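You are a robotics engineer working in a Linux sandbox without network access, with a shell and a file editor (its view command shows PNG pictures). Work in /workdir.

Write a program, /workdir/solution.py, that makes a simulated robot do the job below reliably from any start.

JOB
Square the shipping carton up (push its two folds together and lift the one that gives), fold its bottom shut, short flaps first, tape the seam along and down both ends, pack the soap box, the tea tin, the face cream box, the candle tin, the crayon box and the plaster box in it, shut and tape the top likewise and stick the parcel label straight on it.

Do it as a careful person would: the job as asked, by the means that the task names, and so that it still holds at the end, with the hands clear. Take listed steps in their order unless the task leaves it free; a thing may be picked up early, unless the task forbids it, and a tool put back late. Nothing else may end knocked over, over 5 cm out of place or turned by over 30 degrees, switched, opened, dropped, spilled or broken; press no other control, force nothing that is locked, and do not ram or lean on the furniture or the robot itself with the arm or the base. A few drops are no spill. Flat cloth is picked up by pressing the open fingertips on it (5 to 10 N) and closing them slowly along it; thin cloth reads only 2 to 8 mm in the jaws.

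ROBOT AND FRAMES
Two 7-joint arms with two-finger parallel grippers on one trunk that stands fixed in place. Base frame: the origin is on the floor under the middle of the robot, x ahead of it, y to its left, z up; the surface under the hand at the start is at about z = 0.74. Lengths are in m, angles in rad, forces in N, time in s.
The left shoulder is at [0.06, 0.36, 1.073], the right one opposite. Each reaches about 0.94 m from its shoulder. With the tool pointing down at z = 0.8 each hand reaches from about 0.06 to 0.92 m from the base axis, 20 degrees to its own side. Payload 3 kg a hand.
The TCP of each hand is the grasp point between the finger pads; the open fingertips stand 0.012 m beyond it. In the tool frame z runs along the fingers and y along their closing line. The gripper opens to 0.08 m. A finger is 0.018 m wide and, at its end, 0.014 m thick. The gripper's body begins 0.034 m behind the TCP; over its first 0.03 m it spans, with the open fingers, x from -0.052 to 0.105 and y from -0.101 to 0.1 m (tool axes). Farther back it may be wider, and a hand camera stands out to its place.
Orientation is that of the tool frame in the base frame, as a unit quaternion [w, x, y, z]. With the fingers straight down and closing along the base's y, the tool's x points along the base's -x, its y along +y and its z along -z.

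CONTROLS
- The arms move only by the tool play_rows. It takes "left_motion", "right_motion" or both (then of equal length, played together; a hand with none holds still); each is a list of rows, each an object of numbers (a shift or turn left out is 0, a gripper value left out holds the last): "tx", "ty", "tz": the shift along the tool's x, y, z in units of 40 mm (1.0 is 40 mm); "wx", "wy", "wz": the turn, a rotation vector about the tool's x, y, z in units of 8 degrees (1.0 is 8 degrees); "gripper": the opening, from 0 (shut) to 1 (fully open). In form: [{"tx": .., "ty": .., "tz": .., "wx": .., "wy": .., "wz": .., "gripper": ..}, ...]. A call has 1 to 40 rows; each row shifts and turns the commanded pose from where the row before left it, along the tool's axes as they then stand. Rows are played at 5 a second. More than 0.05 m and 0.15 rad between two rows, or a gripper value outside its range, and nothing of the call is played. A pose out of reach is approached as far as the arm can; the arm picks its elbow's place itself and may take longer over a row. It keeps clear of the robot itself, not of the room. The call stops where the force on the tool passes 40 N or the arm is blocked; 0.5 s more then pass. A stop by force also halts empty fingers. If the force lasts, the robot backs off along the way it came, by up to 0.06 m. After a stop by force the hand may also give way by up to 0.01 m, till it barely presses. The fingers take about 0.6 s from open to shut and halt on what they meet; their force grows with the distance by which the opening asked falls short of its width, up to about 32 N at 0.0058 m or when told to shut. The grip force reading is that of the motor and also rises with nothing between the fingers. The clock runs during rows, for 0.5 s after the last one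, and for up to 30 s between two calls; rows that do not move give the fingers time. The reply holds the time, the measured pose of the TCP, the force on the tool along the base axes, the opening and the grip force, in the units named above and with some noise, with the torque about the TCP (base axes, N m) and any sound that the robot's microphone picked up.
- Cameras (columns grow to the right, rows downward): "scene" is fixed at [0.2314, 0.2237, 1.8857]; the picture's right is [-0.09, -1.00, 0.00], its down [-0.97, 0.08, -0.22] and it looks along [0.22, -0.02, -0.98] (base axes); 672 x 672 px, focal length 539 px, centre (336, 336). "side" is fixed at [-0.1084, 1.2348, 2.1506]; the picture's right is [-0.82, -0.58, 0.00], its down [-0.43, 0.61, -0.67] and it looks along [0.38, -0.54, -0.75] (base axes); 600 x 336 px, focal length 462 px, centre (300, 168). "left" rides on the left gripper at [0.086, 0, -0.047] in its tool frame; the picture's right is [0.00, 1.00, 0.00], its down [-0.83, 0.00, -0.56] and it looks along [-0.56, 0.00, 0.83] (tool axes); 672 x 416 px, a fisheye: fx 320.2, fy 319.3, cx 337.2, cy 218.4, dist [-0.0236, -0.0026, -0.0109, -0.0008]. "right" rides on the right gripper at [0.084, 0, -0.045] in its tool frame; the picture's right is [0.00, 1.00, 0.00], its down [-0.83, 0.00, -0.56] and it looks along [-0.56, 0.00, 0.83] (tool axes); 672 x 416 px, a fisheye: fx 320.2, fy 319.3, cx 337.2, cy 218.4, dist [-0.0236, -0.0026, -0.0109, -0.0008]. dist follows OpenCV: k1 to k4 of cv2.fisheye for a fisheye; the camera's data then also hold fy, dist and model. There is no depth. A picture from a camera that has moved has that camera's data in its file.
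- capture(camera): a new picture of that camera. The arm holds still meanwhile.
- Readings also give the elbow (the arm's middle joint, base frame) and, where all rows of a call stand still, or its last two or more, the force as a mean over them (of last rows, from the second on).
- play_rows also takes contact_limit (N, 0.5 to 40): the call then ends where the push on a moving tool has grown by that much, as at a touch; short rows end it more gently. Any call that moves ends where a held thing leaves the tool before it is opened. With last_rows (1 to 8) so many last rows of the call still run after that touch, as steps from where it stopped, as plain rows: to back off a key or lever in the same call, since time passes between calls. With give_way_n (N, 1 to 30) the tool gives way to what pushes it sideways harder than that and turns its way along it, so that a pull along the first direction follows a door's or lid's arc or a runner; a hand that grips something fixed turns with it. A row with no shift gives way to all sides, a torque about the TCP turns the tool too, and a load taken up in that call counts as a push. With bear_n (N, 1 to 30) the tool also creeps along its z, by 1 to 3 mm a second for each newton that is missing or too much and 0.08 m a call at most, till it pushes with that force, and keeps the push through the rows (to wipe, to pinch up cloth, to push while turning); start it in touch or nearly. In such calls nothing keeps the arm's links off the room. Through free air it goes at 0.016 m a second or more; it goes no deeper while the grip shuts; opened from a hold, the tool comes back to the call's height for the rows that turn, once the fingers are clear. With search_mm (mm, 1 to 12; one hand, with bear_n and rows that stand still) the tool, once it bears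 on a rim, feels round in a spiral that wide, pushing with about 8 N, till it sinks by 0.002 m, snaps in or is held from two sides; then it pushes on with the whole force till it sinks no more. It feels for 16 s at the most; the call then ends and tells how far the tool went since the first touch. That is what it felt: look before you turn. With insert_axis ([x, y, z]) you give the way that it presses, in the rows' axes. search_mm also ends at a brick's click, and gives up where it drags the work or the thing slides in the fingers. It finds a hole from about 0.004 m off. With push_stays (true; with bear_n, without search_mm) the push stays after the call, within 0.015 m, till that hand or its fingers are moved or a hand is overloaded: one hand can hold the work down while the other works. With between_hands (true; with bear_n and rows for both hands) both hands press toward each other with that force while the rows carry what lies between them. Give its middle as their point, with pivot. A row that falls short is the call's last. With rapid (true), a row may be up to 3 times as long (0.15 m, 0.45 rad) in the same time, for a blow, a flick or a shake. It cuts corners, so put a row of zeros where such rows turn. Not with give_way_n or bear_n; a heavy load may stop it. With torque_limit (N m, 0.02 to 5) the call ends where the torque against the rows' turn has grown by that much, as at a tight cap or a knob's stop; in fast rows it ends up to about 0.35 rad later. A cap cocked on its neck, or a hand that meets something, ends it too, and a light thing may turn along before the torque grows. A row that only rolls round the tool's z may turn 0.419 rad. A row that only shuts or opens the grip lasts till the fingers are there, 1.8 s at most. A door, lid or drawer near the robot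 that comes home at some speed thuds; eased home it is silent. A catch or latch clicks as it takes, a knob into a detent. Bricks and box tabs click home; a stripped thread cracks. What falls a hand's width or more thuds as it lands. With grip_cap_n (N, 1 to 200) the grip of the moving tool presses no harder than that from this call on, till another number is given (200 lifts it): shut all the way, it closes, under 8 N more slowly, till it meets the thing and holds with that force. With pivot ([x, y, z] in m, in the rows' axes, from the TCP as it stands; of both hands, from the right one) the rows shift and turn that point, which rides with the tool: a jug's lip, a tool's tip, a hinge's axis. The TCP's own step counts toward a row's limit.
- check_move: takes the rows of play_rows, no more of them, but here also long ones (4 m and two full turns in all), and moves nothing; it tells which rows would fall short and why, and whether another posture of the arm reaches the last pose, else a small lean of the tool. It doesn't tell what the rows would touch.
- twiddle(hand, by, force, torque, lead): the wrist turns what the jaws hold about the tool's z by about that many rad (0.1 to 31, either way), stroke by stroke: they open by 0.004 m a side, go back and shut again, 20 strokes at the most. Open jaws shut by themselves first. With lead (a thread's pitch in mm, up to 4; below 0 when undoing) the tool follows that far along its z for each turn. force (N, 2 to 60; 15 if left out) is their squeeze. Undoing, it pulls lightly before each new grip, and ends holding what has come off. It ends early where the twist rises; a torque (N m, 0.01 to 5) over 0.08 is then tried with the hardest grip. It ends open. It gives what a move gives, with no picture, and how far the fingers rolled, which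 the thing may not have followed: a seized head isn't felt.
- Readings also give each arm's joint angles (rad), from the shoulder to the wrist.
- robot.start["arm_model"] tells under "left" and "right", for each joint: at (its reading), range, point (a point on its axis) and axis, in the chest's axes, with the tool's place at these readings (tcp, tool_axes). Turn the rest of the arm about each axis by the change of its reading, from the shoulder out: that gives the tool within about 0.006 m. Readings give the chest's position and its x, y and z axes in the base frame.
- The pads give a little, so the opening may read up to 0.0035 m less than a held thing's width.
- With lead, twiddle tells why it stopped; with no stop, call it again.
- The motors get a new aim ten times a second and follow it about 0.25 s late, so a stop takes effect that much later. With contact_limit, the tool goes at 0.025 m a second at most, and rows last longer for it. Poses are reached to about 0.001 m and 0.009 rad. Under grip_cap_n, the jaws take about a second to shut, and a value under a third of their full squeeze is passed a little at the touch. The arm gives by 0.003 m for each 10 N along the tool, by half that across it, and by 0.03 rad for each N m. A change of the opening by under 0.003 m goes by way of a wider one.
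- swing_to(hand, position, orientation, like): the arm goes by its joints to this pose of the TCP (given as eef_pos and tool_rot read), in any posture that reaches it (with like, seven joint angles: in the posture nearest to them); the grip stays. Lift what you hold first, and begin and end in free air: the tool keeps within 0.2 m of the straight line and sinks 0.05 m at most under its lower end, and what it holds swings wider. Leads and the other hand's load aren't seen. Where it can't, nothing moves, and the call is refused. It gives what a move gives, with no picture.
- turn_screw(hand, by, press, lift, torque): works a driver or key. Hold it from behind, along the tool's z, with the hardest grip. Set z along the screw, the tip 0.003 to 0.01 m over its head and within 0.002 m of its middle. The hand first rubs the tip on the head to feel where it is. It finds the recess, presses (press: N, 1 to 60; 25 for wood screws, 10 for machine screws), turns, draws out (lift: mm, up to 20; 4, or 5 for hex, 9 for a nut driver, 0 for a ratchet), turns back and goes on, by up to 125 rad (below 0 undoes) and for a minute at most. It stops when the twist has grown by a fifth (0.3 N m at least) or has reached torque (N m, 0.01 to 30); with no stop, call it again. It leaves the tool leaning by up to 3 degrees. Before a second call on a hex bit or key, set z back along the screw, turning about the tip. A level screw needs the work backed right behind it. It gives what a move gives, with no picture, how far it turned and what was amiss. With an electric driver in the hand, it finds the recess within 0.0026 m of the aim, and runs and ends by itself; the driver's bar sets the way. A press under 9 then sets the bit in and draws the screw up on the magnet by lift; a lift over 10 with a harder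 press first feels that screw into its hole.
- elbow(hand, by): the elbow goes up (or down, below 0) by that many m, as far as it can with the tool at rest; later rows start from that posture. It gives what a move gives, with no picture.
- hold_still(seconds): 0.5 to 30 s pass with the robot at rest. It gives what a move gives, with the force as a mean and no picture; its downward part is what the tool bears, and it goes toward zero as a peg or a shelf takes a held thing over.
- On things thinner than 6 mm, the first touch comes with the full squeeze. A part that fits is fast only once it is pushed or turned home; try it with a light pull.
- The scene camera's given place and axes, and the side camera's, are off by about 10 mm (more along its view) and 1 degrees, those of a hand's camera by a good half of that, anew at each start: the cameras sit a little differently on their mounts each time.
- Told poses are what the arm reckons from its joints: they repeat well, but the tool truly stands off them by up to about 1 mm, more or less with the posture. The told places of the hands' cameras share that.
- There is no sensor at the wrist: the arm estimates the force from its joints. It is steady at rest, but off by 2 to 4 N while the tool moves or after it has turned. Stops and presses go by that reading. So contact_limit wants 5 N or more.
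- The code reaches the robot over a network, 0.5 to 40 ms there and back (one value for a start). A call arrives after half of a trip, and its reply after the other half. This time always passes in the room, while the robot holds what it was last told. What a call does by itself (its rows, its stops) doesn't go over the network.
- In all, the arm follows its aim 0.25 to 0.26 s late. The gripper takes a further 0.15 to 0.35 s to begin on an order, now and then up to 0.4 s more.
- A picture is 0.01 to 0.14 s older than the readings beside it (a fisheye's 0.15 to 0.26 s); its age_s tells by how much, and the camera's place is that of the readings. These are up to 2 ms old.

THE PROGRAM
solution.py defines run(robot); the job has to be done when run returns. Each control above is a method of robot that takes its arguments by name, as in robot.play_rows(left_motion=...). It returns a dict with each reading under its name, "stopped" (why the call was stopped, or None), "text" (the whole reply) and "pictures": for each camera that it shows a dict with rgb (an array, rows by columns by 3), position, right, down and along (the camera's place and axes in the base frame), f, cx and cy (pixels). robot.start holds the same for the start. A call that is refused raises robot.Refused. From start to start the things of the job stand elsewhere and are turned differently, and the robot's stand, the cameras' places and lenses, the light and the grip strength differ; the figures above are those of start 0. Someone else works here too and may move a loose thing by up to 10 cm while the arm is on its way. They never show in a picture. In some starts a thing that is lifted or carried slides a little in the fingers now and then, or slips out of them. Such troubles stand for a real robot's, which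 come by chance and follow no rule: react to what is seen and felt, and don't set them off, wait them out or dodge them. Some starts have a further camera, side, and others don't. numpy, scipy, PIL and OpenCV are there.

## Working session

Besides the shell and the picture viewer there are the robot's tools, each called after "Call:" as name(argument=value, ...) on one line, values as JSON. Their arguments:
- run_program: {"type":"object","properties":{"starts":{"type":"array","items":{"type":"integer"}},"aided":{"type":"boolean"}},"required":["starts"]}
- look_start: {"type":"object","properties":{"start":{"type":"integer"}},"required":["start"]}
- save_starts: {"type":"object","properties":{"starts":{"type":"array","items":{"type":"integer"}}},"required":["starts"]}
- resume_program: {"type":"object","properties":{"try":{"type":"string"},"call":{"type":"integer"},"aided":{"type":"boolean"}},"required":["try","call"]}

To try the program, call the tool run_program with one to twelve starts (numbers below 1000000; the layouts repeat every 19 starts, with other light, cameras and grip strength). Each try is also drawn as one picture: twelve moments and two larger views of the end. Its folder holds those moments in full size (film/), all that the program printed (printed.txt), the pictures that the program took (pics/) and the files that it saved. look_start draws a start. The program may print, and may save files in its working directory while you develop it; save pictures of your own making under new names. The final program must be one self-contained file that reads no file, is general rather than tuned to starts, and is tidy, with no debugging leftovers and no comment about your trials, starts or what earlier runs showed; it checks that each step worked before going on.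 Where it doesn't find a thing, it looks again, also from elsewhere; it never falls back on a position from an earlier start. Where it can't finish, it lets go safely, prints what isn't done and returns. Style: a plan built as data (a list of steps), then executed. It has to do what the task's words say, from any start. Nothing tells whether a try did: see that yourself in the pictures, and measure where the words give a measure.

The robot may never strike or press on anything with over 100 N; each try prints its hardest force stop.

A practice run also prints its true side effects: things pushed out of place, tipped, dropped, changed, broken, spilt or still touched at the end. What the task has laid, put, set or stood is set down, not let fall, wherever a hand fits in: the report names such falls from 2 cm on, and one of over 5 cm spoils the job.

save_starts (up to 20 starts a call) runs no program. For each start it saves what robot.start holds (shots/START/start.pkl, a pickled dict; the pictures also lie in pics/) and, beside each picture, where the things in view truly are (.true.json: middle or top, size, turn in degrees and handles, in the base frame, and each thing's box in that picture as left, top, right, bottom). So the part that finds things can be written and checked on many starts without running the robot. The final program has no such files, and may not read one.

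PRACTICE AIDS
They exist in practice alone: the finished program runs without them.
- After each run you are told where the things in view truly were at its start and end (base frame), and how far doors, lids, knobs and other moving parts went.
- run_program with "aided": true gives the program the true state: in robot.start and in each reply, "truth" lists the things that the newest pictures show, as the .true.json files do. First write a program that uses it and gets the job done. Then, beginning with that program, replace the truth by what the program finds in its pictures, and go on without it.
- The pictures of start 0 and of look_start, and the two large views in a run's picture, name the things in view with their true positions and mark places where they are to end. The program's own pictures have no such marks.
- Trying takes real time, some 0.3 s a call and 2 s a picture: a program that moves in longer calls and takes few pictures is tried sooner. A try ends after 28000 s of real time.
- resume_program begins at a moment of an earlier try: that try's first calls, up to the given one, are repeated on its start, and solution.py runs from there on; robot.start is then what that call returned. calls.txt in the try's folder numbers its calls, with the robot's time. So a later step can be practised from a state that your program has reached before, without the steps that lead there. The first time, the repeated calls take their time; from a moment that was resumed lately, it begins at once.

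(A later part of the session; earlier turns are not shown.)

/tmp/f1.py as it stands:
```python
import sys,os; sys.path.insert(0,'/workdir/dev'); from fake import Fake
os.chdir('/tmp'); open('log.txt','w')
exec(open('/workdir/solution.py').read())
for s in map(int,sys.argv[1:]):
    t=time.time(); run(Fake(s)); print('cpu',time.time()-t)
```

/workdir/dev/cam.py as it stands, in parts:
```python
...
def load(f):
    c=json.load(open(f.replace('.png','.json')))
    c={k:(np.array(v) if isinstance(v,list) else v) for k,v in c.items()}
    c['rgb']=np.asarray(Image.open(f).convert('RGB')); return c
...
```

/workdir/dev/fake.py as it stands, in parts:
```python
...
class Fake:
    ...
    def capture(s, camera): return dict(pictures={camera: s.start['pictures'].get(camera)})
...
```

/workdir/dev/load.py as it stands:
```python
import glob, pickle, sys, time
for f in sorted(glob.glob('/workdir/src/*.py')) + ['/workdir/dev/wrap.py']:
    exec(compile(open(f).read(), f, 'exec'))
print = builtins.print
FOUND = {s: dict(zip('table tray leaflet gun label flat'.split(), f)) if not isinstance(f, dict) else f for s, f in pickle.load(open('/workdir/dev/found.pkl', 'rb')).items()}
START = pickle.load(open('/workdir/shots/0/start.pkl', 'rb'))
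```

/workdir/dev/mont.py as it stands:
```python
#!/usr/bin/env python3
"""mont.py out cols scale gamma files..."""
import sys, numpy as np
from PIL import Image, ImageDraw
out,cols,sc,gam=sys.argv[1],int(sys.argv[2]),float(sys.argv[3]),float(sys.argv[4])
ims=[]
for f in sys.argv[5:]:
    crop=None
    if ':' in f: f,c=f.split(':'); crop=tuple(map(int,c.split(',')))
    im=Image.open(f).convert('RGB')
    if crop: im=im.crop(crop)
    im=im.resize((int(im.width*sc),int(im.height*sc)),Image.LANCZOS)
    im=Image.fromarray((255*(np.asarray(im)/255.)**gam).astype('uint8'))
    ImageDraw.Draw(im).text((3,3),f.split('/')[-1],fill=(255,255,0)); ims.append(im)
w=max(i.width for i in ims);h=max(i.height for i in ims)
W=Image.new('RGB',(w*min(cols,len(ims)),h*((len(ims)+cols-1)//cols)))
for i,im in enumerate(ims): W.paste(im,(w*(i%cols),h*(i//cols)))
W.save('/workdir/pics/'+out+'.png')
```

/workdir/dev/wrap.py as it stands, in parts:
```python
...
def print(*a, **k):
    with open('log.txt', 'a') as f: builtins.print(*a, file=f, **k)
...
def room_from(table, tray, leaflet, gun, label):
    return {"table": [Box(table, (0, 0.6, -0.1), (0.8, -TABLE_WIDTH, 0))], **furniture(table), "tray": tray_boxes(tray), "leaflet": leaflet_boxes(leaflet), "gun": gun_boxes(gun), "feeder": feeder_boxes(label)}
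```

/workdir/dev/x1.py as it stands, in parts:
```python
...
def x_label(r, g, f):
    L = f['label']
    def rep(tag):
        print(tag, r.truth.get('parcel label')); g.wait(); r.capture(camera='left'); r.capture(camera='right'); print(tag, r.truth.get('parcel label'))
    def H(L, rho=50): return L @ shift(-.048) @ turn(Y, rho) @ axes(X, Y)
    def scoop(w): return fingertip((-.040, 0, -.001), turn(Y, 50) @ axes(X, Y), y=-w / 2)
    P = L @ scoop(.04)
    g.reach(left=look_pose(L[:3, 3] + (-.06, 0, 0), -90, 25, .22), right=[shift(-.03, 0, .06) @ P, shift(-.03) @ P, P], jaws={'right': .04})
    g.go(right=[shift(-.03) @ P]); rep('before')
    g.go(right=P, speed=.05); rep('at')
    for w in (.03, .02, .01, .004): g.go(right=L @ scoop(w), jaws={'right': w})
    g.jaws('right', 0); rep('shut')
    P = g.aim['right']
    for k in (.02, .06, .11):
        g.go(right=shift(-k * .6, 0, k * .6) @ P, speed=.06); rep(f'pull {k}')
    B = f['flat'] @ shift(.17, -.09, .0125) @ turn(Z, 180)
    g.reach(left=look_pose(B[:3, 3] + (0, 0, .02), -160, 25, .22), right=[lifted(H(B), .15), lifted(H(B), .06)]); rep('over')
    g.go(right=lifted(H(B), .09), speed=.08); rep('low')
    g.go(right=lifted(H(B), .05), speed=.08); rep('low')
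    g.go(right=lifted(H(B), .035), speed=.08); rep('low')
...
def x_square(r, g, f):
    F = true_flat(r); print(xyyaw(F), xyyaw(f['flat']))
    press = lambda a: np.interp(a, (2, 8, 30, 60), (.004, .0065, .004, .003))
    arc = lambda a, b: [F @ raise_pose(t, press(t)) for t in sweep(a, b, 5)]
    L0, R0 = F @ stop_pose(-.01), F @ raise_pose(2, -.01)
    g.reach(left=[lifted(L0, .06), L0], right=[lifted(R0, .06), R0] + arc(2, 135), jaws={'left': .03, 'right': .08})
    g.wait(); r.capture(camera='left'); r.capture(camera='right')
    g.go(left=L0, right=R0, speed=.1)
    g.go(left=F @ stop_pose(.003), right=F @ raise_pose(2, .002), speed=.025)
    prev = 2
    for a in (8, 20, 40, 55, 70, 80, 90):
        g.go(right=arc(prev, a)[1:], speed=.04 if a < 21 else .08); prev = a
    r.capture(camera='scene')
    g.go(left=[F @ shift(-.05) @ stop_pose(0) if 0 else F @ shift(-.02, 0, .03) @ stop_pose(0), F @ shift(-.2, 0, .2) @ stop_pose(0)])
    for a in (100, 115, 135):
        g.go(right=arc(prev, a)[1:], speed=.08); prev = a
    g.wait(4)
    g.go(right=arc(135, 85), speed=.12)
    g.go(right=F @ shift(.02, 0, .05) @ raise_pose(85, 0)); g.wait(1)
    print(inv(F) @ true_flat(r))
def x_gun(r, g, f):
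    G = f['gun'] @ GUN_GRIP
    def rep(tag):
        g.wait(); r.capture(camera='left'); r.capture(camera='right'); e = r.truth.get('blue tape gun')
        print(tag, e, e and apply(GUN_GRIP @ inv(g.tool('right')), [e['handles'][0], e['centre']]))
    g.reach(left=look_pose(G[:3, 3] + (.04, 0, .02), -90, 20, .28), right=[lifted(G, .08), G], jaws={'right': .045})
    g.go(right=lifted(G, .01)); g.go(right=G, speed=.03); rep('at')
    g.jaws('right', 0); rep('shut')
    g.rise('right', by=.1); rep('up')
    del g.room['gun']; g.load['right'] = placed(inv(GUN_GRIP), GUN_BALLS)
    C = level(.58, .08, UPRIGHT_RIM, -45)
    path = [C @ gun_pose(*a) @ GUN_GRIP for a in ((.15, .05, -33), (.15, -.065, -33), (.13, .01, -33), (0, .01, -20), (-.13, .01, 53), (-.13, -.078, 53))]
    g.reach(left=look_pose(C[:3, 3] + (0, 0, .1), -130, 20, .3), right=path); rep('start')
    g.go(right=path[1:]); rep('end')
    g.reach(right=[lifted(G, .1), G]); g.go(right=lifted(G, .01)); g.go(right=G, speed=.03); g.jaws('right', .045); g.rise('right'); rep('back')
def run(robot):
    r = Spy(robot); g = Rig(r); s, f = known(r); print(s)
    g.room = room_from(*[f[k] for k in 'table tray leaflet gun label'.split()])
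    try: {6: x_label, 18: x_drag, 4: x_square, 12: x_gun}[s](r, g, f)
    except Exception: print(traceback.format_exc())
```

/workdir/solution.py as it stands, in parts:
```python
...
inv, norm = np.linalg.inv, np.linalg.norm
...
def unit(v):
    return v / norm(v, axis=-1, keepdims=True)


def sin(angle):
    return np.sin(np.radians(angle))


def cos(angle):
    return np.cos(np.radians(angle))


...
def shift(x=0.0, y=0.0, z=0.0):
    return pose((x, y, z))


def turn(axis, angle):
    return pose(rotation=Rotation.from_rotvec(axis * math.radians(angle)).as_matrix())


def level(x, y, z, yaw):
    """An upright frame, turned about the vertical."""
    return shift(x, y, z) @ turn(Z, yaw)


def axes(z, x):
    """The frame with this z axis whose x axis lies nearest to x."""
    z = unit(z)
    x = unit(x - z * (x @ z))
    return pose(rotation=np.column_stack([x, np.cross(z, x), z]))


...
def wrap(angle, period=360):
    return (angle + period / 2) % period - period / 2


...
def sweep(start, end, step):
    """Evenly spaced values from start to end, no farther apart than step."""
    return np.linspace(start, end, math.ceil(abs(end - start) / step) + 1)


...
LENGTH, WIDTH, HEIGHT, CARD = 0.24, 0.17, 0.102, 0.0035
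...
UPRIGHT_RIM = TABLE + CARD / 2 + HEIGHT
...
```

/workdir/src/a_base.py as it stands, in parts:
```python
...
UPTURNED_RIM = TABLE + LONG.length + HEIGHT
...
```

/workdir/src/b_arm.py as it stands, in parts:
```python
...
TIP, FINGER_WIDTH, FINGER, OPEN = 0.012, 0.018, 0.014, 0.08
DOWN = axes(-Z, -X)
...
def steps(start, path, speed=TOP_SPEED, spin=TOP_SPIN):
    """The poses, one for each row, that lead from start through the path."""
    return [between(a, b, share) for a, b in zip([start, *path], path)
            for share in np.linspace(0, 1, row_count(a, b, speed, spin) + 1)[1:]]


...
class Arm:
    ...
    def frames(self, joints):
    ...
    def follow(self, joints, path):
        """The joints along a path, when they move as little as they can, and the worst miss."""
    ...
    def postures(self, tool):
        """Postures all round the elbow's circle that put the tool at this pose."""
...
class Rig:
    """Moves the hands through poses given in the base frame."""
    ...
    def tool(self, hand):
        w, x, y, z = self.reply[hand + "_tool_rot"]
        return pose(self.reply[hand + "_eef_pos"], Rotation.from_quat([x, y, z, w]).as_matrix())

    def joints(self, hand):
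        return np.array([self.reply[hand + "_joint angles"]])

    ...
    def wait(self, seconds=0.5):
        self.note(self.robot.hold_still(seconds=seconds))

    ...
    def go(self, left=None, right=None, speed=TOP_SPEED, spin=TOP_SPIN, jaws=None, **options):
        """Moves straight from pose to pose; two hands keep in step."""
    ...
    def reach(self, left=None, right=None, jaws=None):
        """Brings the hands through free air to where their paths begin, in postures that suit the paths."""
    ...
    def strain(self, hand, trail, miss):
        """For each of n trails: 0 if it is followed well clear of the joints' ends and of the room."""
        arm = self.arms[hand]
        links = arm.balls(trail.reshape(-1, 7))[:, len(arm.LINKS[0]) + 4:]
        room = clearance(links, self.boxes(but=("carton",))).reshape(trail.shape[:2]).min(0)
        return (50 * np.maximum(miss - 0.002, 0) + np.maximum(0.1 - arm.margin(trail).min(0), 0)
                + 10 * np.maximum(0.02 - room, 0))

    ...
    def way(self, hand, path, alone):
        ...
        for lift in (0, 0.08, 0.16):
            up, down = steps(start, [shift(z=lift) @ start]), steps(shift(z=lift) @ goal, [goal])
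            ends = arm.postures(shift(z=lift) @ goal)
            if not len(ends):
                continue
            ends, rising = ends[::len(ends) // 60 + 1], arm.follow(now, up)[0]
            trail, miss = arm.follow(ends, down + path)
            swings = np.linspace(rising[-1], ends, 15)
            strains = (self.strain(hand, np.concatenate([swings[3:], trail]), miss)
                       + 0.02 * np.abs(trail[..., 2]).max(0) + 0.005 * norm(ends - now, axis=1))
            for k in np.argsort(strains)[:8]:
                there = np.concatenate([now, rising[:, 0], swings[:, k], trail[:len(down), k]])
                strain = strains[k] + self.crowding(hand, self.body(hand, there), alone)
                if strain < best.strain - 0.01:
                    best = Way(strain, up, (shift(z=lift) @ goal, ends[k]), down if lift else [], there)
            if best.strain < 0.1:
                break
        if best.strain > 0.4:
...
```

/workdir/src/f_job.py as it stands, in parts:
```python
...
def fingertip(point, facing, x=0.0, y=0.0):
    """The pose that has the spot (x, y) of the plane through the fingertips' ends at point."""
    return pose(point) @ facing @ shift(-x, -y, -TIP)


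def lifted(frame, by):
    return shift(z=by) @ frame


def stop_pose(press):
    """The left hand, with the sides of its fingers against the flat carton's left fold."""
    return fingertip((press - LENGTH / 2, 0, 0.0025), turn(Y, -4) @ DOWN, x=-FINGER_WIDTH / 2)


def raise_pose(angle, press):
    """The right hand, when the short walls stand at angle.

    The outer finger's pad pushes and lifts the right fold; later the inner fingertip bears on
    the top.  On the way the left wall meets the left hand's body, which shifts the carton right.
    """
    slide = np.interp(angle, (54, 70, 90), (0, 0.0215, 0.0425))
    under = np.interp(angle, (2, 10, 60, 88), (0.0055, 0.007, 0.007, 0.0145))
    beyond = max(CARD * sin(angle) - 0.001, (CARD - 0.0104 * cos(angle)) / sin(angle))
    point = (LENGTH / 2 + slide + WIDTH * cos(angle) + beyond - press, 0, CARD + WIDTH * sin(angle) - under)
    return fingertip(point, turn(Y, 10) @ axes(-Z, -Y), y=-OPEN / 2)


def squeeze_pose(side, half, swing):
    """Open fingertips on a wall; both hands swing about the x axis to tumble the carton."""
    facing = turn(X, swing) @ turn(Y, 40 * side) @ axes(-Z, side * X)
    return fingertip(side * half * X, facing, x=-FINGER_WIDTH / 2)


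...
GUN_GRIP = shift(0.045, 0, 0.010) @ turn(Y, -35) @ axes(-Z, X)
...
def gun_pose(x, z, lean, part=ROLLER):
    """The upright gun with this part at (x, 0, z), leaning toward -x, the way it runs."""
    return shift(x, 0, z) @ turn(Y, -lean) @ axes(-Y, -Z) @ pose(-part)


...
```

```bash
cd /workdir && grep -v '^ t=' runs/007_start13/log.txt | sed 's/[a-z]*[bt]f=[-0-9.]* //g' | cut -c1-170; echo; grep -v '^ t=' runs/009_start13/log.txt | sed 's/[a-z]*[bt]f=[-0-9.]* //g' | cut -c1-170 | head -8; echo;  cut -c1-230 runs/027_start6/log.txt | head -5; echo; grep -v '^  #.*hold' runs/027_start12/log.txt | sed "s/'size.*'yaw'//" | cut -c1-260 | grep -v '^   \|File'
```

```text
dragged t=8.1 | bw=178 lw=2 | ([0.55, 0.265, 0.742], -90.0, 0) | FL=[ 2.2 -1.7 -1.1] FR=[ 3.9 -6.3 12.5]
up t=9.3 | bw=178 lw=2 | ([0.55, 0.265, 0.742], -90.0, 0) | FL=[ 1.8 -3.2 -2.2] FR=[ 0.9 -0.5 -3. ]
STOP stopped in row 3 (right hand): the force on the tool passed its limit at 40 N (the readings are from after the stop); the commanded pose is now the measured one
touch sq=0.4 gap=0.4107 t=15.9 | bw=178 lw=2 | ([0.55, 0.263, 0.742], -90.0, 0) | FL=[ 1.2 -1.3 -2. ] FR=[ 0.3  0.6 -2.2]
lift sq=7.2 gap=0.4092 t=17.6 | bw=178 lw=2 | ([0.551, 0.266, 0.746], -90.0, 2) | FL=[-0.4  5.1 -0.8] FR=[ 0.7 -6.5 -5.9]
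0.284 sq=8.0 gap=0.4085 t=18.3 | bw=178 lw=2 | ([0.551, 0.266, 0.746], -90.0, 2) | FL=[ 1.4  5.2 -1.4] FR=[ 0.5 -8.1 -5.4]
0.282 sq=9.7 gap=0.4084 t=19.1 | bw=173.3 lw=6.7 | ([0.551, 0.267, 0.742], -90.0, 0) | FL=[ 2.3  7.3 -1.7] FR=[ 0.3 -9.2 -4.2]
0.280 sq=11.7 gap=0.4084 t=19.8 | bw=173.4 lw=6.6 | ([0.551, 0.268, 0.742], -90.0, 0) | FL=[ 1.3  9.1 -1. ] FR=[  0.5 -11.6  -3.9]
0.278 sq=14.1 gap=0.4078 t=20.5 | bw=173.3 lw=6.7 | ([0.551, 0.269, 0.742], -90.0, 0) | FL=[ 1.2 11.6 -2. ] FR=[  0.1 -13.7  -3.5]
0.276 sq=16.2 gap=0.4079 t=21.2 | bw=173.2 lw=6.8 | ([0.551, 0.27, 0.742], -90.0, 0) | FL=[ 1.9 13.4 -2.8] FR=[  0.  -16.1  -3.5]
0.274 sq=17.9 gap=0.4080 t=22.0 | bw=173.3 lw=6.7 | ([0.551, 0.271, 0.742], -90.0, 0) | FL=[ 3.6 15.8 -3.3] FR=[  0.4 -17.1  -3.1]
0.272 sq=20.6 gap=0.4079 t=22.7 | bw=173.4 lw=6.6 | ([0.551, 0.272, 0.742], -90.0, 0) | FL=[ 3.9 18.8 -3.3] FR=[  0.1 -19.6  -3.2]
0.270 sq=22.9 gap=0.4079 t=23.4 | bw=173.3 lw=6.7 | ([0.552, 0.273, 0.742], -90.0, 0) | FL=[ 3.4 21.2 -2.3] FR=[  0.3 -21.7  -2.9]
0.268 sq=24.9 gap=0.4078 t=24.2 | bw=173.3 lw=6.7 | ([0.552, 0.274, 0.742], -90.0, 0) | FL=[ 2.5 22.7 -3.4] FR=[  0.8 -24.2  -1.9]
0.266 sq=28.9 gap=0.4073 t=24.9 | bw=173.3 lw=6.7 | ([0.552, 0.275, 0.742], -90.0, 0) | FL=[ 1.9 27.4 -3. ] FR=[  0.5 -27.5  -2. ]
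touch sq=3.0 gap=0.4100 t=31.7 | bw=178 lw=2 | ([0.551, 0.265, 0.742], -90.0, 0) | FL=[ 2.2  1.8 -2.5] FR=[ 0.1 -3.8 -2.6]
lift sq=6.5 gap=0.4096 t=33.1 | bw=178 lw=2 | ([0.551, 0.266, 0.746], -90.0, 2) | FL=[ 1.3  6.4 -2.2] FR=[ 1.3 -6.4 -4.8]
0.284 sq=8.3 gap=0.4094 t=33.8 | bw=178 lw=2 | ([0.551, 0.266, 0.746], -90.0, 2) | FL=[ 1.   8.4 -1.6] FR=[ 1.  -8.  -4.3]
0.282 sq=10.3 gap=0.4094 t=34.5 | bw=178 lw=2 | ([0.551, 0.267, 0.746], -90.0, 2) | FL=[ 1.8 10.  -2.6] FR=[  0.8 -10.4  -4.1]
0.280 sq=12.7 gap=0.4094 t=35.2 | bw=178 lw=2 | ([0.551, 0.268, 0.746], -90.0, 2) | FL=[ 2.4 11.9 -2.9] FR=[  0.4 -13.3  -4.1]
0.278 sq=13.8 gap=0.4092 t=36.0 | bw=178 lw=2 | ([0.551, 0.269, 0.746], -90.0, 2) | FL=[ 2.2 12.5 -4.3] FR=[ -0.2 -14.7  -4.5]
0.276 sq=16.0 gap=0.4095 t=36.7 | bw=178 lw=2 | ([0.551, 0.27, 0.746], -90.0, 2) | FL=[ 2.3 14.7 -3.3] FR=[  0.1 -17.   -4.4]
0.274 sq=17.6 gap=0.4090 t=37.4 | bw=176.6 lw=3.4 | ([0.551, 0.271, 0.744], -90.0, 1) | FL=[ 2.  16.3 -5.3] FR=[  0.1 -18.7  -4.6]
0.272 sq=20.1 gap=0.4087 t=38.1 | bw=173.3 lw=6.7 | ([0.551, 0.271, 0.742], -90.0, 0) | FL=[ 1.8 19.7 -3.9] FR=[  0.7 -20.3  -3.8]
0.270 sq=22.4 gap=0.4090 t=38.9 | bw=173.3 lw=6.7 | ([0.552, 0.272, 0.742], -90.0, 0) | FL=[ 1.4 21.8 -3.9] FR=[  0.4 -22.7  -2.6]
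0.268 sq=24.9 gap=0.4087 t=39.6 | bw=173.3 lw=6.7 | ([0.552, 0.273, 0.742], -90.0, 0) | FL=[ 1.1 24.4 -2.9] FR=[  0.3 -25.2  -2.2]
0.266 sq=26.4 gap=0.4090 t=40.3 | bw=173.4 lw=6.6 | ([0.552, 0.274, 0.742], -90.0, 0) | FL=[ 1.  25.5 -3.5] FR=[  0.5 -27.1  -1.6]
0.264 sq=29.0 gap=0.4087 t=41.1 | bw=173.4 lw=6.6 | ([0.552, 0.275, 0.742], -90.0, 0) | FL=[ 1.4 28.6 -3.9] FR=[  0.5 -29.2  -1.5]
touch sq=5.7 gap=0.4112 t=48.5 | bw=178 lw=2 | ([0.551, 0.265, 0.742], -90.0, 0) | FL=[ 1.6  4.1 -1.9] FR=[ 1.6 -5.  -2.4]
lift sq=7.3 gap=0.4108 t=49.8 | bw=178 lw=2 | ([0.551, 0.265, 0.746], -90.0, 2) | FL=[ 2.   4.8 -2.6] FR=[ 0.7 -7.5 -4.4]
0.284 sq=10.0 gap=0.4106 t=50.6 | bw=178 lw=2 | ([0.551, 0.266, 0.746], -90.0, 2) | FL=[ 2.5  7.6 -3.5] FR=[  0.8 -10.1  -4.2]
0.282 sq=13.3 gap=0.4109 t=51.3 | bw=178 lw=2 | ([0.551, 0.267, 0.746], -90.0, 2) | FL=[ 2.2 11.3 -3. ] FR=[  1.4 -13.   -4.2]
0.280 sq=13.7 gap=0.4103 t=52.0 | bw=173.4 lw=6.6 | ([0.551, 0.267, 0.742], -90.0, 0) | FL=[ 1.3 10.7 -4. ] FR=[  1.7 -14.5  -3.2]
0.278 sq=16.0 gap=0.4101 t=52.8 | bw=173.4 lw=6.6 | ([0.551, 0.268, 0.742], -90.0, 0) | FL=[ 1.7 14.  -4. ] FR=[  1.8 -15.7  -3.4]
0.276 sq=18.3 gap=0.4103 t=53.5 | bw=173.5 lw=6.5 | ([0.551, 0.269, 0.742], -90.0, 0) | FL=[ 0.8 16.5 -3.7] FR=[  1.7 -17.9  -3. ]
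0.274 sq=20.6 gap=0.4100 t=54.2 | bw=173.5 lw=6.5 | ([0.552, 0.27, 0.742], -90.0, 0) | FL=[ 1.7 18.6 -3.4] FR=[  1.8 -20.3  -2.6]
0.272 sq=22.3 gap=0.4099 t=54.9 | bw=173.4 lw=6.6 | ([0.552, 0.271, 0.742], -90.0, 0) | FL=[ 2.3 19.9 -4.6] FR=[  1.6 -22.4  -2.7]
0.270 sq=24.3 gap=0.4100 t=55.7 | bw=173.8 lw=6.2 | ([0.552, 0.272, 0.742], -90.0, 0) | FL=[ 1.6 21.3 -3.2] FR=[  1.3 -24.9  -2.1]
0.268 sq=27.0 gap=0.4103 t=56.4 | bw=173.8 lw=6.2 | ([0.552, 0.273, 0.742], -90.0, 0) | FL=[ 1.8 24.5 -4.6] FR=[  1.3 -27.1  -2. ]
0.266 sq=29.1 gap=0.4101 t=57.1 | bw=173.7 lw=6.3 | ([0.552, 0.274, 0.742], -90.0, 0) | FL=[ 1.8 25.8 -5.1] FR=[  0.8 -30.1  -1.6]

touch sq=9.9 t=14.7 | bw=178 lw=2 | ([0.55, 0.265, 0.742], -90.0, 0) | FL=[ 1.   8.1 -2.6] FR=[ 2.2 -7.6 -1.5]
lift sq=19.1 t=16.4 | bw=171.5 lw=8.5 | ([0.55, 0.263, 0.742], -90.0, 0) | FL=[ 3.5 16.8 -3.7] FR=[  0.7 -17.3  -3. ]
arc 20 -0.007 sq=18.4 t=17.5 | bw=159.9 lw=20.1 | ([0.55, 0.263, 0.742], -90.0, 0) | FL=[ 0.7 15.6 -4. ] FR=[  0.8 -17.1  -1.1]
arc 30 -0.004 sq=14.5 t=18.6 | bw=149.6 lw=30.4 | ([0.55, 0.261, 0.742], -90.0, 0) | FL=[ 2.6 12.4 -3.6] FR=[  1.3 -12.5   0.5]
arc 40 0 sq=10.7 t=19.8 | bw=139.5 lw=40.5 | ([0.55, 0.258, 0.742], -90.0, 0) | FL=[ 1.7  7.4 -4.2] FR=[ 2.2 -9.8  0.7]
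arc 50 0.002 sq=9.5 t=20.9 | bw=129.1 lw=50.9 | ([0.55, 0.257, 0.742], -90.0, 0) | FL=[ 0.3  5.9 -3.3] FR=[ 0.  -9.   2.5]
arc 60 0.002 sq=7.7 t=22.0 | bw=118.7 lw=61.3 | ([0.55, 0.257, 0.742], -90.0, 0) | FL=[ 3.5  5.9 -4.6] FR=[ 0.5 -5.3  2.4]
arc 60 0.006 sq=4.8 t=23.1 | bw=119.4 lw=60.6 | ([0.55, 0.255, 0.742], -90.0, 0) | FL=[ 2.9  3.3 -5.2] FR=[ 1.8 -2.2 -0.6]

6
  #1 play1 t=1.7 R(0.479,0.074,1.047) F(0,0,-0) o40 | bw=178 lw=2 C[0.483, 0.16, 0.742] -90/0 
  #2 swin t=5.7 R(0.467,-0.381,0.896) F(5,-2,-0) o40 | bw=178 C[0.483, 0.16, 0.742] -90/0 
  #3 play17 t=9.9 L(0.469,-0.275,0.927) F(-3,4,1) o80 | bw=178 C[0.483, 0.16, 0.742] -90/0 
  #4 play2 t=11.7 R(0.467,-0.378,0.850) F(4,0,1) o40 | bw=178 C[0.483, 0.16, 0.742] -90/0 STOP stopped in row 2 (left hand): the force on the tool passed its limit at 46 N (the readings are from after the 

12
  #1 play21 t=4.8 R(0.536,-0.210,0.859) F(3,6,-2) o45 | bw=178 lw=2 C[0.573, 0.151, 0.742] -93/0 
  #2 play12 t=7.9 L(0.575,-0.041,0.920) F(2,-0,-0) o80 | bw=178 C[0.573, 0.151, 0.742] -93/0 
  #3 play2 t=8.8 R(0.536,-0.210,0.789) F(5,5,-3) o45 | bw=178 C[0.573, 0.151, 0.742] -93/0 
  #4 play2 t=9.7 R(0.536,-0.211,0.779) F(4,6,-2) o45 | bw=178 C[0.573, 0.151, 0.742] -93/0 
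at {'name': 'blue tape gun', 'centre': [0.586, -0.202, 0.769], : -9.0, 'tilt': 0, 'foot_top_z': [0.74, 0.798], 'handles': [[0.491, -0.205, 0.769]]} [[-0.0004 -0.001  -0.0004]
 [ 0.0931  0.016   0.    ]]
  #8 play1 t=12.4 R(0.536,-0.211,0.779) F(4,6,-2) o22 | bw=178 rw=2 C[0.573, 0.151, 0.742] -93/0 
shut {'name': 'blue tape gun', 'centre': [0.586, -0.201, 0.769], : -9.0, 'tilt': 0, 'foot_top_z': [0.74, 0.798], 'handles': [[0.491, -0.204, 0.769]]} [[-0.0006 -0.0002 -0.0004]
 [ 0.0929  0.0171 -0.0004]]
  #12 play3 t=14.6 R(0.535,-0.211,0.878) F(4,6,-7) o22 | bw=178 rw=2 C[0.573, 0.151, 0.742] -93/0 
up {'name': 'blue tape gun', 'centre': [0.585, -0.201, 0.868], : -9.0, 'tilt': 0, 'foot_top_z': [0.839, 0.897], 'handles': [[0.49, -0.204, 0.868]]} [[-0.0005  0.0005 -0.0005]
 [ 0.093   0.0175 -0.0005]]
  #16 play7 t=18.1 L(0.702,0.225,1.072) F(2,-1,-2) o80 | bw=178 rw=2 C[0.573, 0.151, 0.742] -93/0 
  #17 play4 t=20.2 R(0.536,-0.210,1.039) F(3,6,-6) o22 | bw=178 rw=2 C[0.573, 0.151, 0.742] -93/0 
Traceback (most recent call last):
Refused: it found no way there; nothing moved
```

```bash
cd /workdir && ls runs/027_start6/film runs/027_start12/pics | tr '\n' ' '; dev/mont.py a 2 1 0.8 $(ls runs/027_start12/pics/*left.png | tail -3) $(ls runs/027_start12/pics/*right.png | tail -1)
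```

```text
runs/027_start12/pics: 000_left.json 000_left.png 000_right.json 000_right.png 000_scene.json 000_scene.png 000_side.json 000_side.png 007_left.json 007_left.png 008_right.json 008_right.png 012_left.json 012_left.png 013_right.json 013_right.png 016_left.json 016_left.png 017_right.json 017_right.png  runs/027_start6/film: 00_0s.png 01_0s.png 02_6s.png 03_6s.png 04_6s.png 05_6s.png 06_12s.png 07_12s.png 08_12s.png 09_12s.png 10_12s.png 11_12s.png 
```

View /workdir/pics/a.png

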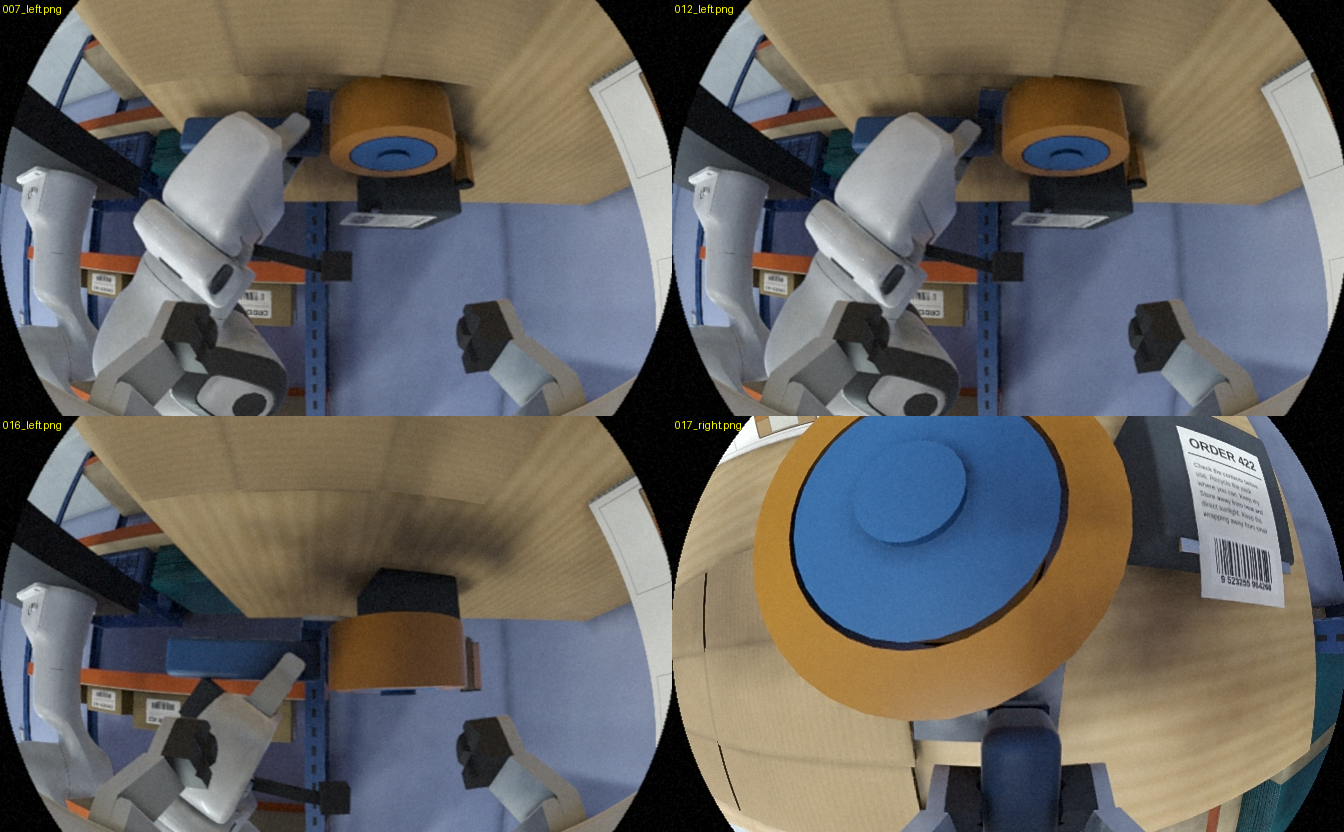

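```bash
cd /workdir
python3 - <<'EOF'
import re
s=open('src/f_job.py').read()
a=s.index("def stop_pose"); b=s.index("def squeeze_pose")
s=s[:a]+'''def stop_pose(press):
    """The left hand, with the edges of its fingertips against the lower layer of the left fold."""
    return fingertip((press - LENGTH / 2, 0, 0.0028), turn(Y, -10) @ DOWN, x=-FINGER_WIDTH / 2)


def raise_pose(angle, under, press=None):
    """The right hand, when the short walls stand at angle.

    The outer finger pushes and lifts the right fold, with its tip this far under the crease;
    the inner fingertip bears on the top once that is over 0.0104.  On the way up the left wall
    meets the left hand's body, which shifts the carton to the right.
    """
    slide = np.interp(angle, (60, 75, 90), (0, 0.018, 0.036))
    if press is None:
        press = np.interp(angle, (2, 8, 20, 40, 60), (0.004, 0.011, 0.009, 0.004, 0.002))
    beyond = max(CARD * sin(angle) - 0.001, 0) * (under > CARD) - under * min(cos(angle), 0) / sin(angle)
    point = (LENGTH / 2 + slide + WIDTH * cos(angle) + beyond - press, 0, CARD + WIDTH * sin(angle) - under)
    return fingertip(point, turn(Y, 10) @ axes(-Z, -Y), y=-OPEN / 2)


'''+s[b:]
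open('src/f_job.py','w').write(s)
s=open('src/b_arm.py').read()
s=s.replace('''            strains = (self.strain(hand, np.concatenate([swings[3:], trail]), miss)
''','''            tips = arm.frames(swings.reshape(-1, 7))[:, 7, :3, 3].reshape(15, -1, 3)
            aside = norm(np.cross(tips - tips[0], unit(tips[-1] - tips[0] + 1e-6)), axis=-1).max(0)
            sinks = tips[[0, -1], :, 2].min(0) - tips[..., 2].min(0)
            strains = (self.strain(hand, np.concatenate([swings[3:], trail]), miss) + (aside > 0.18) + (sinks > 0.04)
''')
open('src/b_arm.py','w').write(s)
s=open('dev/x1.py').read()
a=s.index("    press = lambda"); b=s.index("    print(inv(F) @")
s=s[:a]+'''    arc = lambda a, b: [F @ raise_pose(t, np.interp(t, (60, 88), (.0104, .0145))) for t in sweep(a, b, 5)]
    L0, R0 = F @ stop_pose(-.01), F @ raise_pose(2, .0005, -.01)
    g.reach(left=[lifted(L0, .06), L0], right=[lifted(R0, .06), R0] + arc(8, 135), jaws={'left': .03, 'right': .08})
    g.wait(); r.capture(camera='left'); r.capture(camera='right')
    g.go(left=L0, right=R0, speed=.1)
    g.go(left=F @ stop_pose(.008), right=F @ raise_pose(2, .0005), speed=.025)
    for a in ((5, 8), (12, 16, 20), (25, 30)): g.go(right=[F @ raise_pose(t, .0005) for t in a], speed=.04)
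    g.go(right=[F @ raise_pose(20, .003, -.008), F @ raise_pose(10, .0104, -.012)], speed=.08)
    prev = 10
    for a in (20, 40, 55, 70, 80, 90):
        g.go(right=arc(prev, a), speed=.08); prev = a
    r.capture(camera='scene')
    g.go(left=[F @ shift(-.02, 0, .01) @ stop_pose(0), F @ shift(-.08, 0, .06) @ stop_pose(0), F @ shift(-.2, 0, .2) @ stop_pose(0)])
    for a in (100, 115, 135):
        g.go(right=arc(prev, a)[1:], speed=.08); prev = a
    g.wait(4)
    g.go(right=arc(135, 85), speed=.12)
    g.go(right=F @ shift(.02, 0, .05) @ raise_pose(85, 0)); g.wait(1)
'''+s[b:]
s=s.replace("(-.06, 0, 0), -90, 25, .22)","(-.04, 0, 0), -110, 22, .28)").replace("-160, 25, .22","-70, 25, .28")
open('dev/x1.py','w').write(s)
EOF
./build dev/wrap.py dev/known.py dev/x1.py; python3 /tmp/f1.py 4 6 12; grep -v '^  #.*\(play\|hold\)' /tmp/log.txt | grep -v 'name\|^ \[' | cut -c1-150
cat > /tmp/l2.py <<'EOF'
exec(open('/workdir/dev/load.py').read())
class R: start=START
g=Rig(R); arm=g.arms['right']; f=FOUND[12]
g.room=room_from(*[f[k] for k in 'table tray leaflet gun label'.split()])
G=lifted(f['gun']@GUN_GRIP,.1)
C = level(.58, .08, UPRIGHT_RIM, -45)
path = [C @ gun_pose(*a) @ GUN_GRIP for a in ((.15, .05, -33), (.15, -.065, -33), (.13, .01, -33), (0, .01, -20), (-.13, .01, 53), (-.13, -.078, 53))]
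print(path[0])
tr,m=arm.follow(g.joints('right'),steps(g.tool('right'),[G])); print(tr[-1],m)
tr,m=arm.follow(tr[-1],steps(G,path)); print(tr[::3,0].round(2),m)
Q=arm.postures(path[0]); Q=Q[::len(Q)//20+1]; tr,m=arm.follow(Q,steps(path[0],path)); print(np.c_[Q,m,g.strain('right',tr,m)].round(2))
EOF
python3 /tmp/l2.py
```

```text
1066 solution.py
4
(0.6020,0.1670,0.7400,-97.0) (0.6008,0.1683,0.7400,-96.9)
[[ 1. -0.  0.  0.]
cpu 0.07922005653381348
6
  #2 swin t=4.8 R(0.467,-0.381,0.896) F(0,0,0) o40 | bw=178 lw=2 rw=2 C[0.483, 0.16, 0.742] -90/0 heard: rip, snap 
  #34 swin t=27.9 R(0.393,-0.056,0.902) F(0,0,0) o0 | bw=178 lw=2 rw=2 C[0.483, 0.16, 0.742] -90/0 heard: rip, snap 
cpu 0.535348653793335
12
  #25 swin t=29.2 R(0.536,-0.210,0.879) F(0,0,0) o0 | bw=178 lw=2 rw=2 C[0.573, 0.151, 0.742] -93/0 heard: rip, snap 
cpu 0.9264342784881592
[[-0.721  -0.593   0.3583  0.7717]
 [-0.0901  0.593   0.8001 -0.1259]
 [-0.687   0.5446 -0.481   1.0351]
 [ 0.      0.      0.      1.    ]]
[[ 0.4592  0.1809 -0.2356  2.4437 -1.8514  0.1833 -0.951 ]] [0.0001]
[[ 0.45  0.18 -0.25  2.44 -1.53  0.13 -1.16]
 [ 0.24  0.18  0.04  2.44 -0.38  0.19 -1.88]
 [ 0.06  0.22  0.24  2.26  0.18  0.41 -2.03]
 [-0.01  0.29  0.29  2.08  0.47  0.6  -1.92]
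 [-0.07  0.37  0.32  1.93  0.71  0.72 -1.74]
 [-0.1   0.44  0.34  1.82  0.94  0.76 -1.53]
 [-0.12  0.49  0.38  1.74  1.18  0.71 -1.32]
 [-0.13  0.64  0.42  1.7   1.34  0.63 -1.41]
 [-0.12  0.55  0.43  1.75  1.34  0.62 -1.36]
 [-0.02  0.38  0.56  1.95  1.6   0.34 -1.59]
 [ 0.42  0.34  0.36  1.86  2.43 -0.01 -2.48]
 [ 1.85  0.67 -0.99  1.79  2.8  -0.07 -2.56]
 [ 2.03  1.1  -1.09  1.47  2.78 -0.42 -2.47]
 [ 2.    1.41 -1.08  1.25  2.84 -0.55 -2.4 ]] [0.0135]
[[ 0.59  0.53 -0.48  1.7   1.61  0.97 -1.29  0.03  1.67]
 [ 1.12  0.99 -1.31  1.73  2.09  1.44 -1.18  0.    0.09]
 [ 1.17  1.25 -1.51  1.76  2.33  1.63 -1.07  0.    0.09]
 [-1.96 -1.37  1.56  1.77  2.43  1.7  -1.01  0.    0.08]
 [-1.97 -1.56  1.45  1.79  2.62  1.8  -0.89  0.    0.08]
 [ 0.44  0.5  -0.3   1.7   1.54  0.9  -1.29  0.01  0.41]
 [-0.4   0.6   0.75  1.73  1.05  0.54 -1.18  0.08  3.77]
 [-0.57  0.71  0.98  1.76  0.82  0.43 -1.07  0.04  2.07]
 [-0.65  0.8   1.09  1.78  0.62  0.37 -0.95  0.04  2.4 ]
 [-0.7   0.87  1.17  1.79  0.44  0.33 -0.84  0.05  2.96]
 [-0.74  0.94  1.21  1.81  0.27  0.31 -0.72  0.05  2.79]
 [-0.76  1.    1.25  1.81  0.1   0.3  -0.61  0.06  3.21]
 [-0.79  1.06  1.28  1.81 -0.07  0.29 -0.49  0.03  2.14]
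 [-0.81  1.12  1.31  1.81 -0.24  0.3  -0.38  0.05  2.81]
 [-0.82  1.19  1.34  1.8  -0.41  0.32 -0.26  0.05  3.28]
 [-0.84  1.27  1.38  1.78 -0.59  0.36 -0.15  0.08  4.4 ]
 [-0.85  1.37  1.43  1.76 -0.78  0.42 -0.03  0.01  1.01]
 [-0.86  1.51  1.52  1.73 -1.01  0.51  0.08  0.    0.67]
 [ 2.29 -1.65 -1.53  1.71 -1.19  0.62  0.15  0.58 29.51]]
```

```bash
cd /workdir && cat > /tmp/l3.py <<'EOF'
exec(open('/workdir/dev/load.py').read())
class R: start=START
g=Rig(R); arm=g.arms['right']; f=FOUND[12]
G=lifted(f['gun']@GUN_GRIP,.1)
q0=arm.follow(g.joints('right'),steps(g.tool('right'),[G]))[0][-1]
A=((.15, .05, -33), (.14, -.065, -33), (.13, .01, -33), (.02, .01, -10), (-.12, .01, 50), (-.13, 0, 53),(-.13, -.078, 53))
for Rr in (.5,.56,.62,.68):
  for rim in (UPRIGHT_RIM,UPTURNED_RIM):
    o=[];o2=[]
    for d in (-115,-105,-95,-85,-75,-65,-55,-45):
        az=48
        C=level(.06+Rr*cos(az),-.36+Rr*sin(az),rim,az+d)
        path=[C@gun_pose(*a)@GUN_GRIP for a in A]
        tr,m=arm.follow(q0,steps(G,path)); o.append('%5.2f'%g.strain('right',tr,m)[0])
        Q=arm.postures(path[0]); 
        if len(Q): Q=Q[::len(Q)//30+1]; tr,m=arm.follow(Q,steps(path[0],path)); s=g.strain('right',tr,m); o2.append('%5.2f/%d'%(s.min(),(s<.11).sum()))
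        else: o2.append('   -   ')
    print(Rr,round(rim,2),*o,'|',*o2)
EOF
python3 /tmp/l3.py
```

```text
0.5 0.84 14.33 20.64 20.08  0.34  0.15  0.43  0.30  2.11 |  0.00/6  0.00/5  0.01/5  0.05/8  0.09/6  0.00/8  0.05/8  1.38/0
0.5 0.93 10.38 20.63 20.06  0.15  0.00  0.06  0.09  0.23 |  0.00/10  0.01/11  0.00/7  0.00/10  0.00/10  0.00/12  0.00/12  0.07/3
0.56 0.84 22.24 22.49 20.14  1.45  1.49  4.23  0.59  2.41 |  0.00/6  0.00/10  0.00/6  0.08/6  0.08/6  0.06/5  0.08/5  1.83/0
0.56 0.93 21.86 20.83 20.10  1.92  0.81  0.12  0.16  0.21 |  0.00/5  0.01/6  0.00/7  0.00/7  0.00/9  0.00/11  0.00/9  0.02/10
0.62 0.84 24.93 21.33 20.16  3.84  4.22  4.79  4.80 24.03 |  0.00/7  0.00/6  0.05/6  0.07/6  0.03/8  0.10/4  0.09/3    -   
0.62 0.93 25.39 12.20  4.18  2.07  4.73  1.98  0.69 24.53 |  0.01/4  0.01/4  0.00/10  0.00/12  0.00/13  0.00/7  0.08/7    -   
0.68 0.84 30.59 23.46 20.51  2.35  2.43  5.55 43.54 42.53 |  0.00/7  0.00/7  0.03/7  0.08/6  0.07/10  0.00/6    -       -   
0.68 0.93 26.44 21.61  1.93 20.00  2.71  5.17  6.43 42.43 |  0.00/5  0.08/4  0.00/8  0.07/7  0.00/7  0.00/10    -       -   
```

```bash
cd /workdir && cat > /tmp/l4.py <<'EOF'
exec(open('/workdir/dev/load.py').read())
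class R: start=START
g=Rig(R); arm=g.arms['right']
A=((.15, .05, -33), (.14, -.065, -33), (.13, .01, -33), (.02, .01, -10), (-.12, .01, 50), (-.13, 0, 53),(-.13, -.078, 53))
for tilt in (35,50):
 GRIP=shift(0.045, 0, 0.010) @ turn(Y, -tilt) @ axes(-Z, X)
 for Rr in (.5,.58,.66):
  for rim in (UPRIGHT_RIM,):
    for d in (-145,-130,-115,-100,-85,-70,-55):
        az=48
        C=level(.06+Rr*cos(az),-.36+Rr*sin(az),rim,az+d)
        path=[C@gun_pose(*a)@GRIP for a in A]
        Q=arm.postures(path[0]); 
        if not len(Q): continue
        Q=Q[::4]; tr,m=arm.follow(Q,steps(path[0],path)); s=g.strain('right',tr,m); ok=s<.11
        if not ok.any(): continue
        q3=np.abs(tr[...,2]).max(0); k=np.argmin(s*10+q3)
        print(tilt,Rr,d,'n',ok.sum(),(s<.01).sum(),'best %.2f'%s[k],tr[0,k].round(1),tr[-1,k].round(1))
EOF
python3 /tmp/l4.py
```

```text
35 0.5 -115 n 25 13 best 0.00 [ 1.4 -0.9 -1.5  2.6 -2.4 -0.1  1.9] [ 2.1  0.8 -0.7  1.8 -0.9  1.   1.2]
35 0.5 -100 n 17 7 best 0.00 [-1.5  1.4  1.5  2.5 -1.4  0.3  0.5] [ 0.7  0.8  1.   2.1 -1.9  1.7  1.4]
35 0.5 -85 n 10 0 best 0.05 [ 1.9 -1.5 -1.6  2.3 -1.   0.5  0.1] [ 2.6  0.5 -1.   2.4 -1.5  0.7  1.6]
35 0.5 -70 n 8 0 best 0.05 [-0.5  0.4  0.7  2.   1.1  0.9 -1.4] [-0.  -1.4  2.   2.3  2.8 -0.1 -2.1]
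35 0.5 -55 n 8 0 best 0.05 [-0.2  0.6  0.6  1.6  0.9  1.1 -1.3] [ 0.4 -1.6  2.1  2.7  2.8  0.2 -1.8]
35 0.58 -130 n 7 0 best 0.07 [-0.8 -1.4  1.4  2.9  2.4  1.1 -0.7] [-1.2 -1.7  1.6  1.   0.4  1.3  0.6]
35 0.58 -115 n 24 12 best 0.00 [-1.5  1.3  1.5  2.5 -2.1  0.3  1.4] [ 0.8  1.1  1.   1.5 -2.   1.8  1.2]
35 0.58 -100 n 14 4 best 0.00 [-1.   0.7  1.1  2.  -2.2 -0.4  1.8] [ 0.7  0.9  0.9  1.9 -2.   1.6  1.3]
35 0.58 -85 n 9 0 best 0.06 [-1.   1.6  1.6  2.1 -1.1  0.6  0.2] [ 0.5  0.8  1.1  2.2 -2.2  1.5  1.4]
35 0.58 -70 n 5 0 best 0.08 [-1.9 -1.4  1.5  1.7  2.4  2.  -1.1] [-0.1 -1.7  2.   2.3  2.2  0.2 -1.2]
35 0.58 -55 n 4 0 best 0.09 [-2.1 -1.5  1.4  1.3  2.7  2.1 -1. ] [ 0.1 -1.7  2.   2.6  2.8  0.4 -1.9]
35 0.66 -115 n 23 10 best 0.00 [-1.2  1.   1.4  2.2 -2.3  0.1  1.9] [ 0.9  1.2  0.8  1.1 -2.   1.7  1. ]
35 0.66 -100 n 15 3 best 0.00 [-0.6  0.8  0.9  1.7 -2.2 -0.4  2. ] [ 0.8  1.   0.8  1.6 -2.   1.5  1.2]
35 0.66 -85 n 11 0 best 0.04 [-0.8  1.5  1.5  1.8 -1.   0.5  0.1] [ 0.6  0.8  1.   2.  -2.2  1.4  1.3]
35 0.66 -70 n 7 1 best 0.00 [ 1.   1.1 -1.2  1.4  2.1  1.6 -1.2] [ 2.7  1.6 -1.2  2.1  2.3  0.1 -1.6]
50 0.5 -130 n 7 0 best 0.03 [ 0.8 -0.5 -1.1  2.8 -2.2 -0.3  2. ] [ 1.6  1.  -0.4  1.2 -0.7  1.5  1.1]
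50 0.5 -115 n 7 1 best 0.00 [ 1.3 -1.3 -1.5  2.7 -1.3  0.5  0.7] [ 2.   0.9 -0.7  1.6 -0.6  1.2  1. ]
50 0.5 -100 n 11 3 best 0.00 [-0.6 -0.1  0.7  2.4  1.3  0.9 -1.3] [-0.4 -1.6  1.7  2.   0.6  0.9  0.2]
50 0.5 -85 n 12 3 best 0.00 [ 1.9 -1.4 -1.5  2.2 -0.9  0.8  0. ] [ 2.4  0.4 -0.8  2.3 -1.2  0.9  1.3]
50 0.5 -70 n 11 4 best 0.00 [ 2.2 -1.5 -1.5  1.8 -0.8  1.1 -0.2] [ 2.6  0.2 -1.   2.6 -1.6  0.8  1.5]
50 0.5 -55 n 13 3 best 0.00 [ 2.5 -1.5 -1.5  1.5 -0.7  1.3 -0.4] [ 2.5 -0.2 -0.9  2.9 -2.   1.   1.6]
50 0.58 -115 n 8 1 best 0.00 [-1.5  1.2  1.6  2.5 -1.4  0.4  0.9] [ 1.   1.1  0.8  1.2 -1.6  1.8  1.1]
50 0.58 -100 n 10 3 best 0.00 [-1.2  1.3  1.6  2.3 -1.1  0.6  0.4] [ 0.8  0.9  0.9  1.7 -1.7  1.7  1.2]
50 0.58 -85 n 11 2 best 0.00 [-1.   1.2  1.5  2.  -0.6  0.7 -0.1] [-0.6 -0.8  2.   2.1 -0.8  0.5  1. ]
50 0.58 -70 n 8 2 best 0.00 [ 2.5 -1.4 -1.6  1.5 -0.7  1.1 -0.3] [ 2.5  0.5 -1.1  2.4 -1.6  0.6  1.5]
50 0.58 -55 n 5 1 best 0.02 [-0.   1.   0.7  1.   0.4  1.4 -0.9] [-0.1 -1.2  1.9  2.4  2.8  0.  -2.3]
50 0.66 -100 n 14 5 best 0.00 [-1.   1.1  1.4  2.1 -0.7  0.4  0.2] [ 1.   0.9  0.6  1.4 -1.6  1.5  1.1]
50 0.66 -85 n 12 4 best 0.00 [-0.7  1.2  1.4  1.7 -0.5  0.7 -0.2] [ 0.9  0.7  0.7  1.8 -1.7  1.3  1.2]
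50 0.66 -70 n 8 1 best 0.00 [-0.3  1.4  1.5  1.1 -0.6  1.1 -0.4] [ 0.5  0.6  1.   2.2 -2.   1.2  1.2]
```

```bash
cd /workdir && python3 - <<'EOF'
s=open('dev/x1.py').read()
a=s.index("def x_gun"); b=s.index("def run(")
s=s[:a]+'''def long_rows(start, path):
    rows = []
    for goal in path:
        step = inv(start) @ goal; start = goal
        rows.append(dict(zip(("tx", "ty", "tz", "wx", "wy", "wz"), np.r_[step[:3, 3] / 0.04, Rotation.from_matrix(step[:3, :3]).as_rotvec(True) / 8].tolist())))
    return rows
def x_gun(r, g, f):
    G = lifted(f['gun'] @ GUN_GRIP, .1)
    g.reach(right=G, left=shift(.4, .6, 1.1) @ DOWN); print(g.joints('right'))
    A=((.15, .05, -33), (.14, -.065, -33), (.13, .01, -33), (.07, .01, -25), (.02, .01, -10), (-.03, .01, 10), (-.08, .01, 30), (-.12, .01, 50), (-.13, 0, 53),(-.13, -.078, 53))
    for Rr in (.5,.58,.66):
      for rim in (UPRIGHT_RIM,UPTURNED_RIM):
        for d in (-115,-100,-85,-70,-55):
            az=48; C=level(.06+Rr*cos(az),-.36+Rr*sin(az),rim,az+d)
            rows = long_rows(G, [C@gun_pose(*a)@GUN_GRIP for a in A])
            try: a = r._r.check_move(right_motion=rows); print(Rr, round(rim, 2), d, a['text'].replace('\\n', ' '))
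            except Exception as e: print(Rr, rim, d, e)
    print(a.keys())
'''+s[b:]
open('dev/x1.py','w').write(s)
EOF
./build dev/wrap.py dev/known.py dev/x1.py
```

```text
1069 solution.py
```

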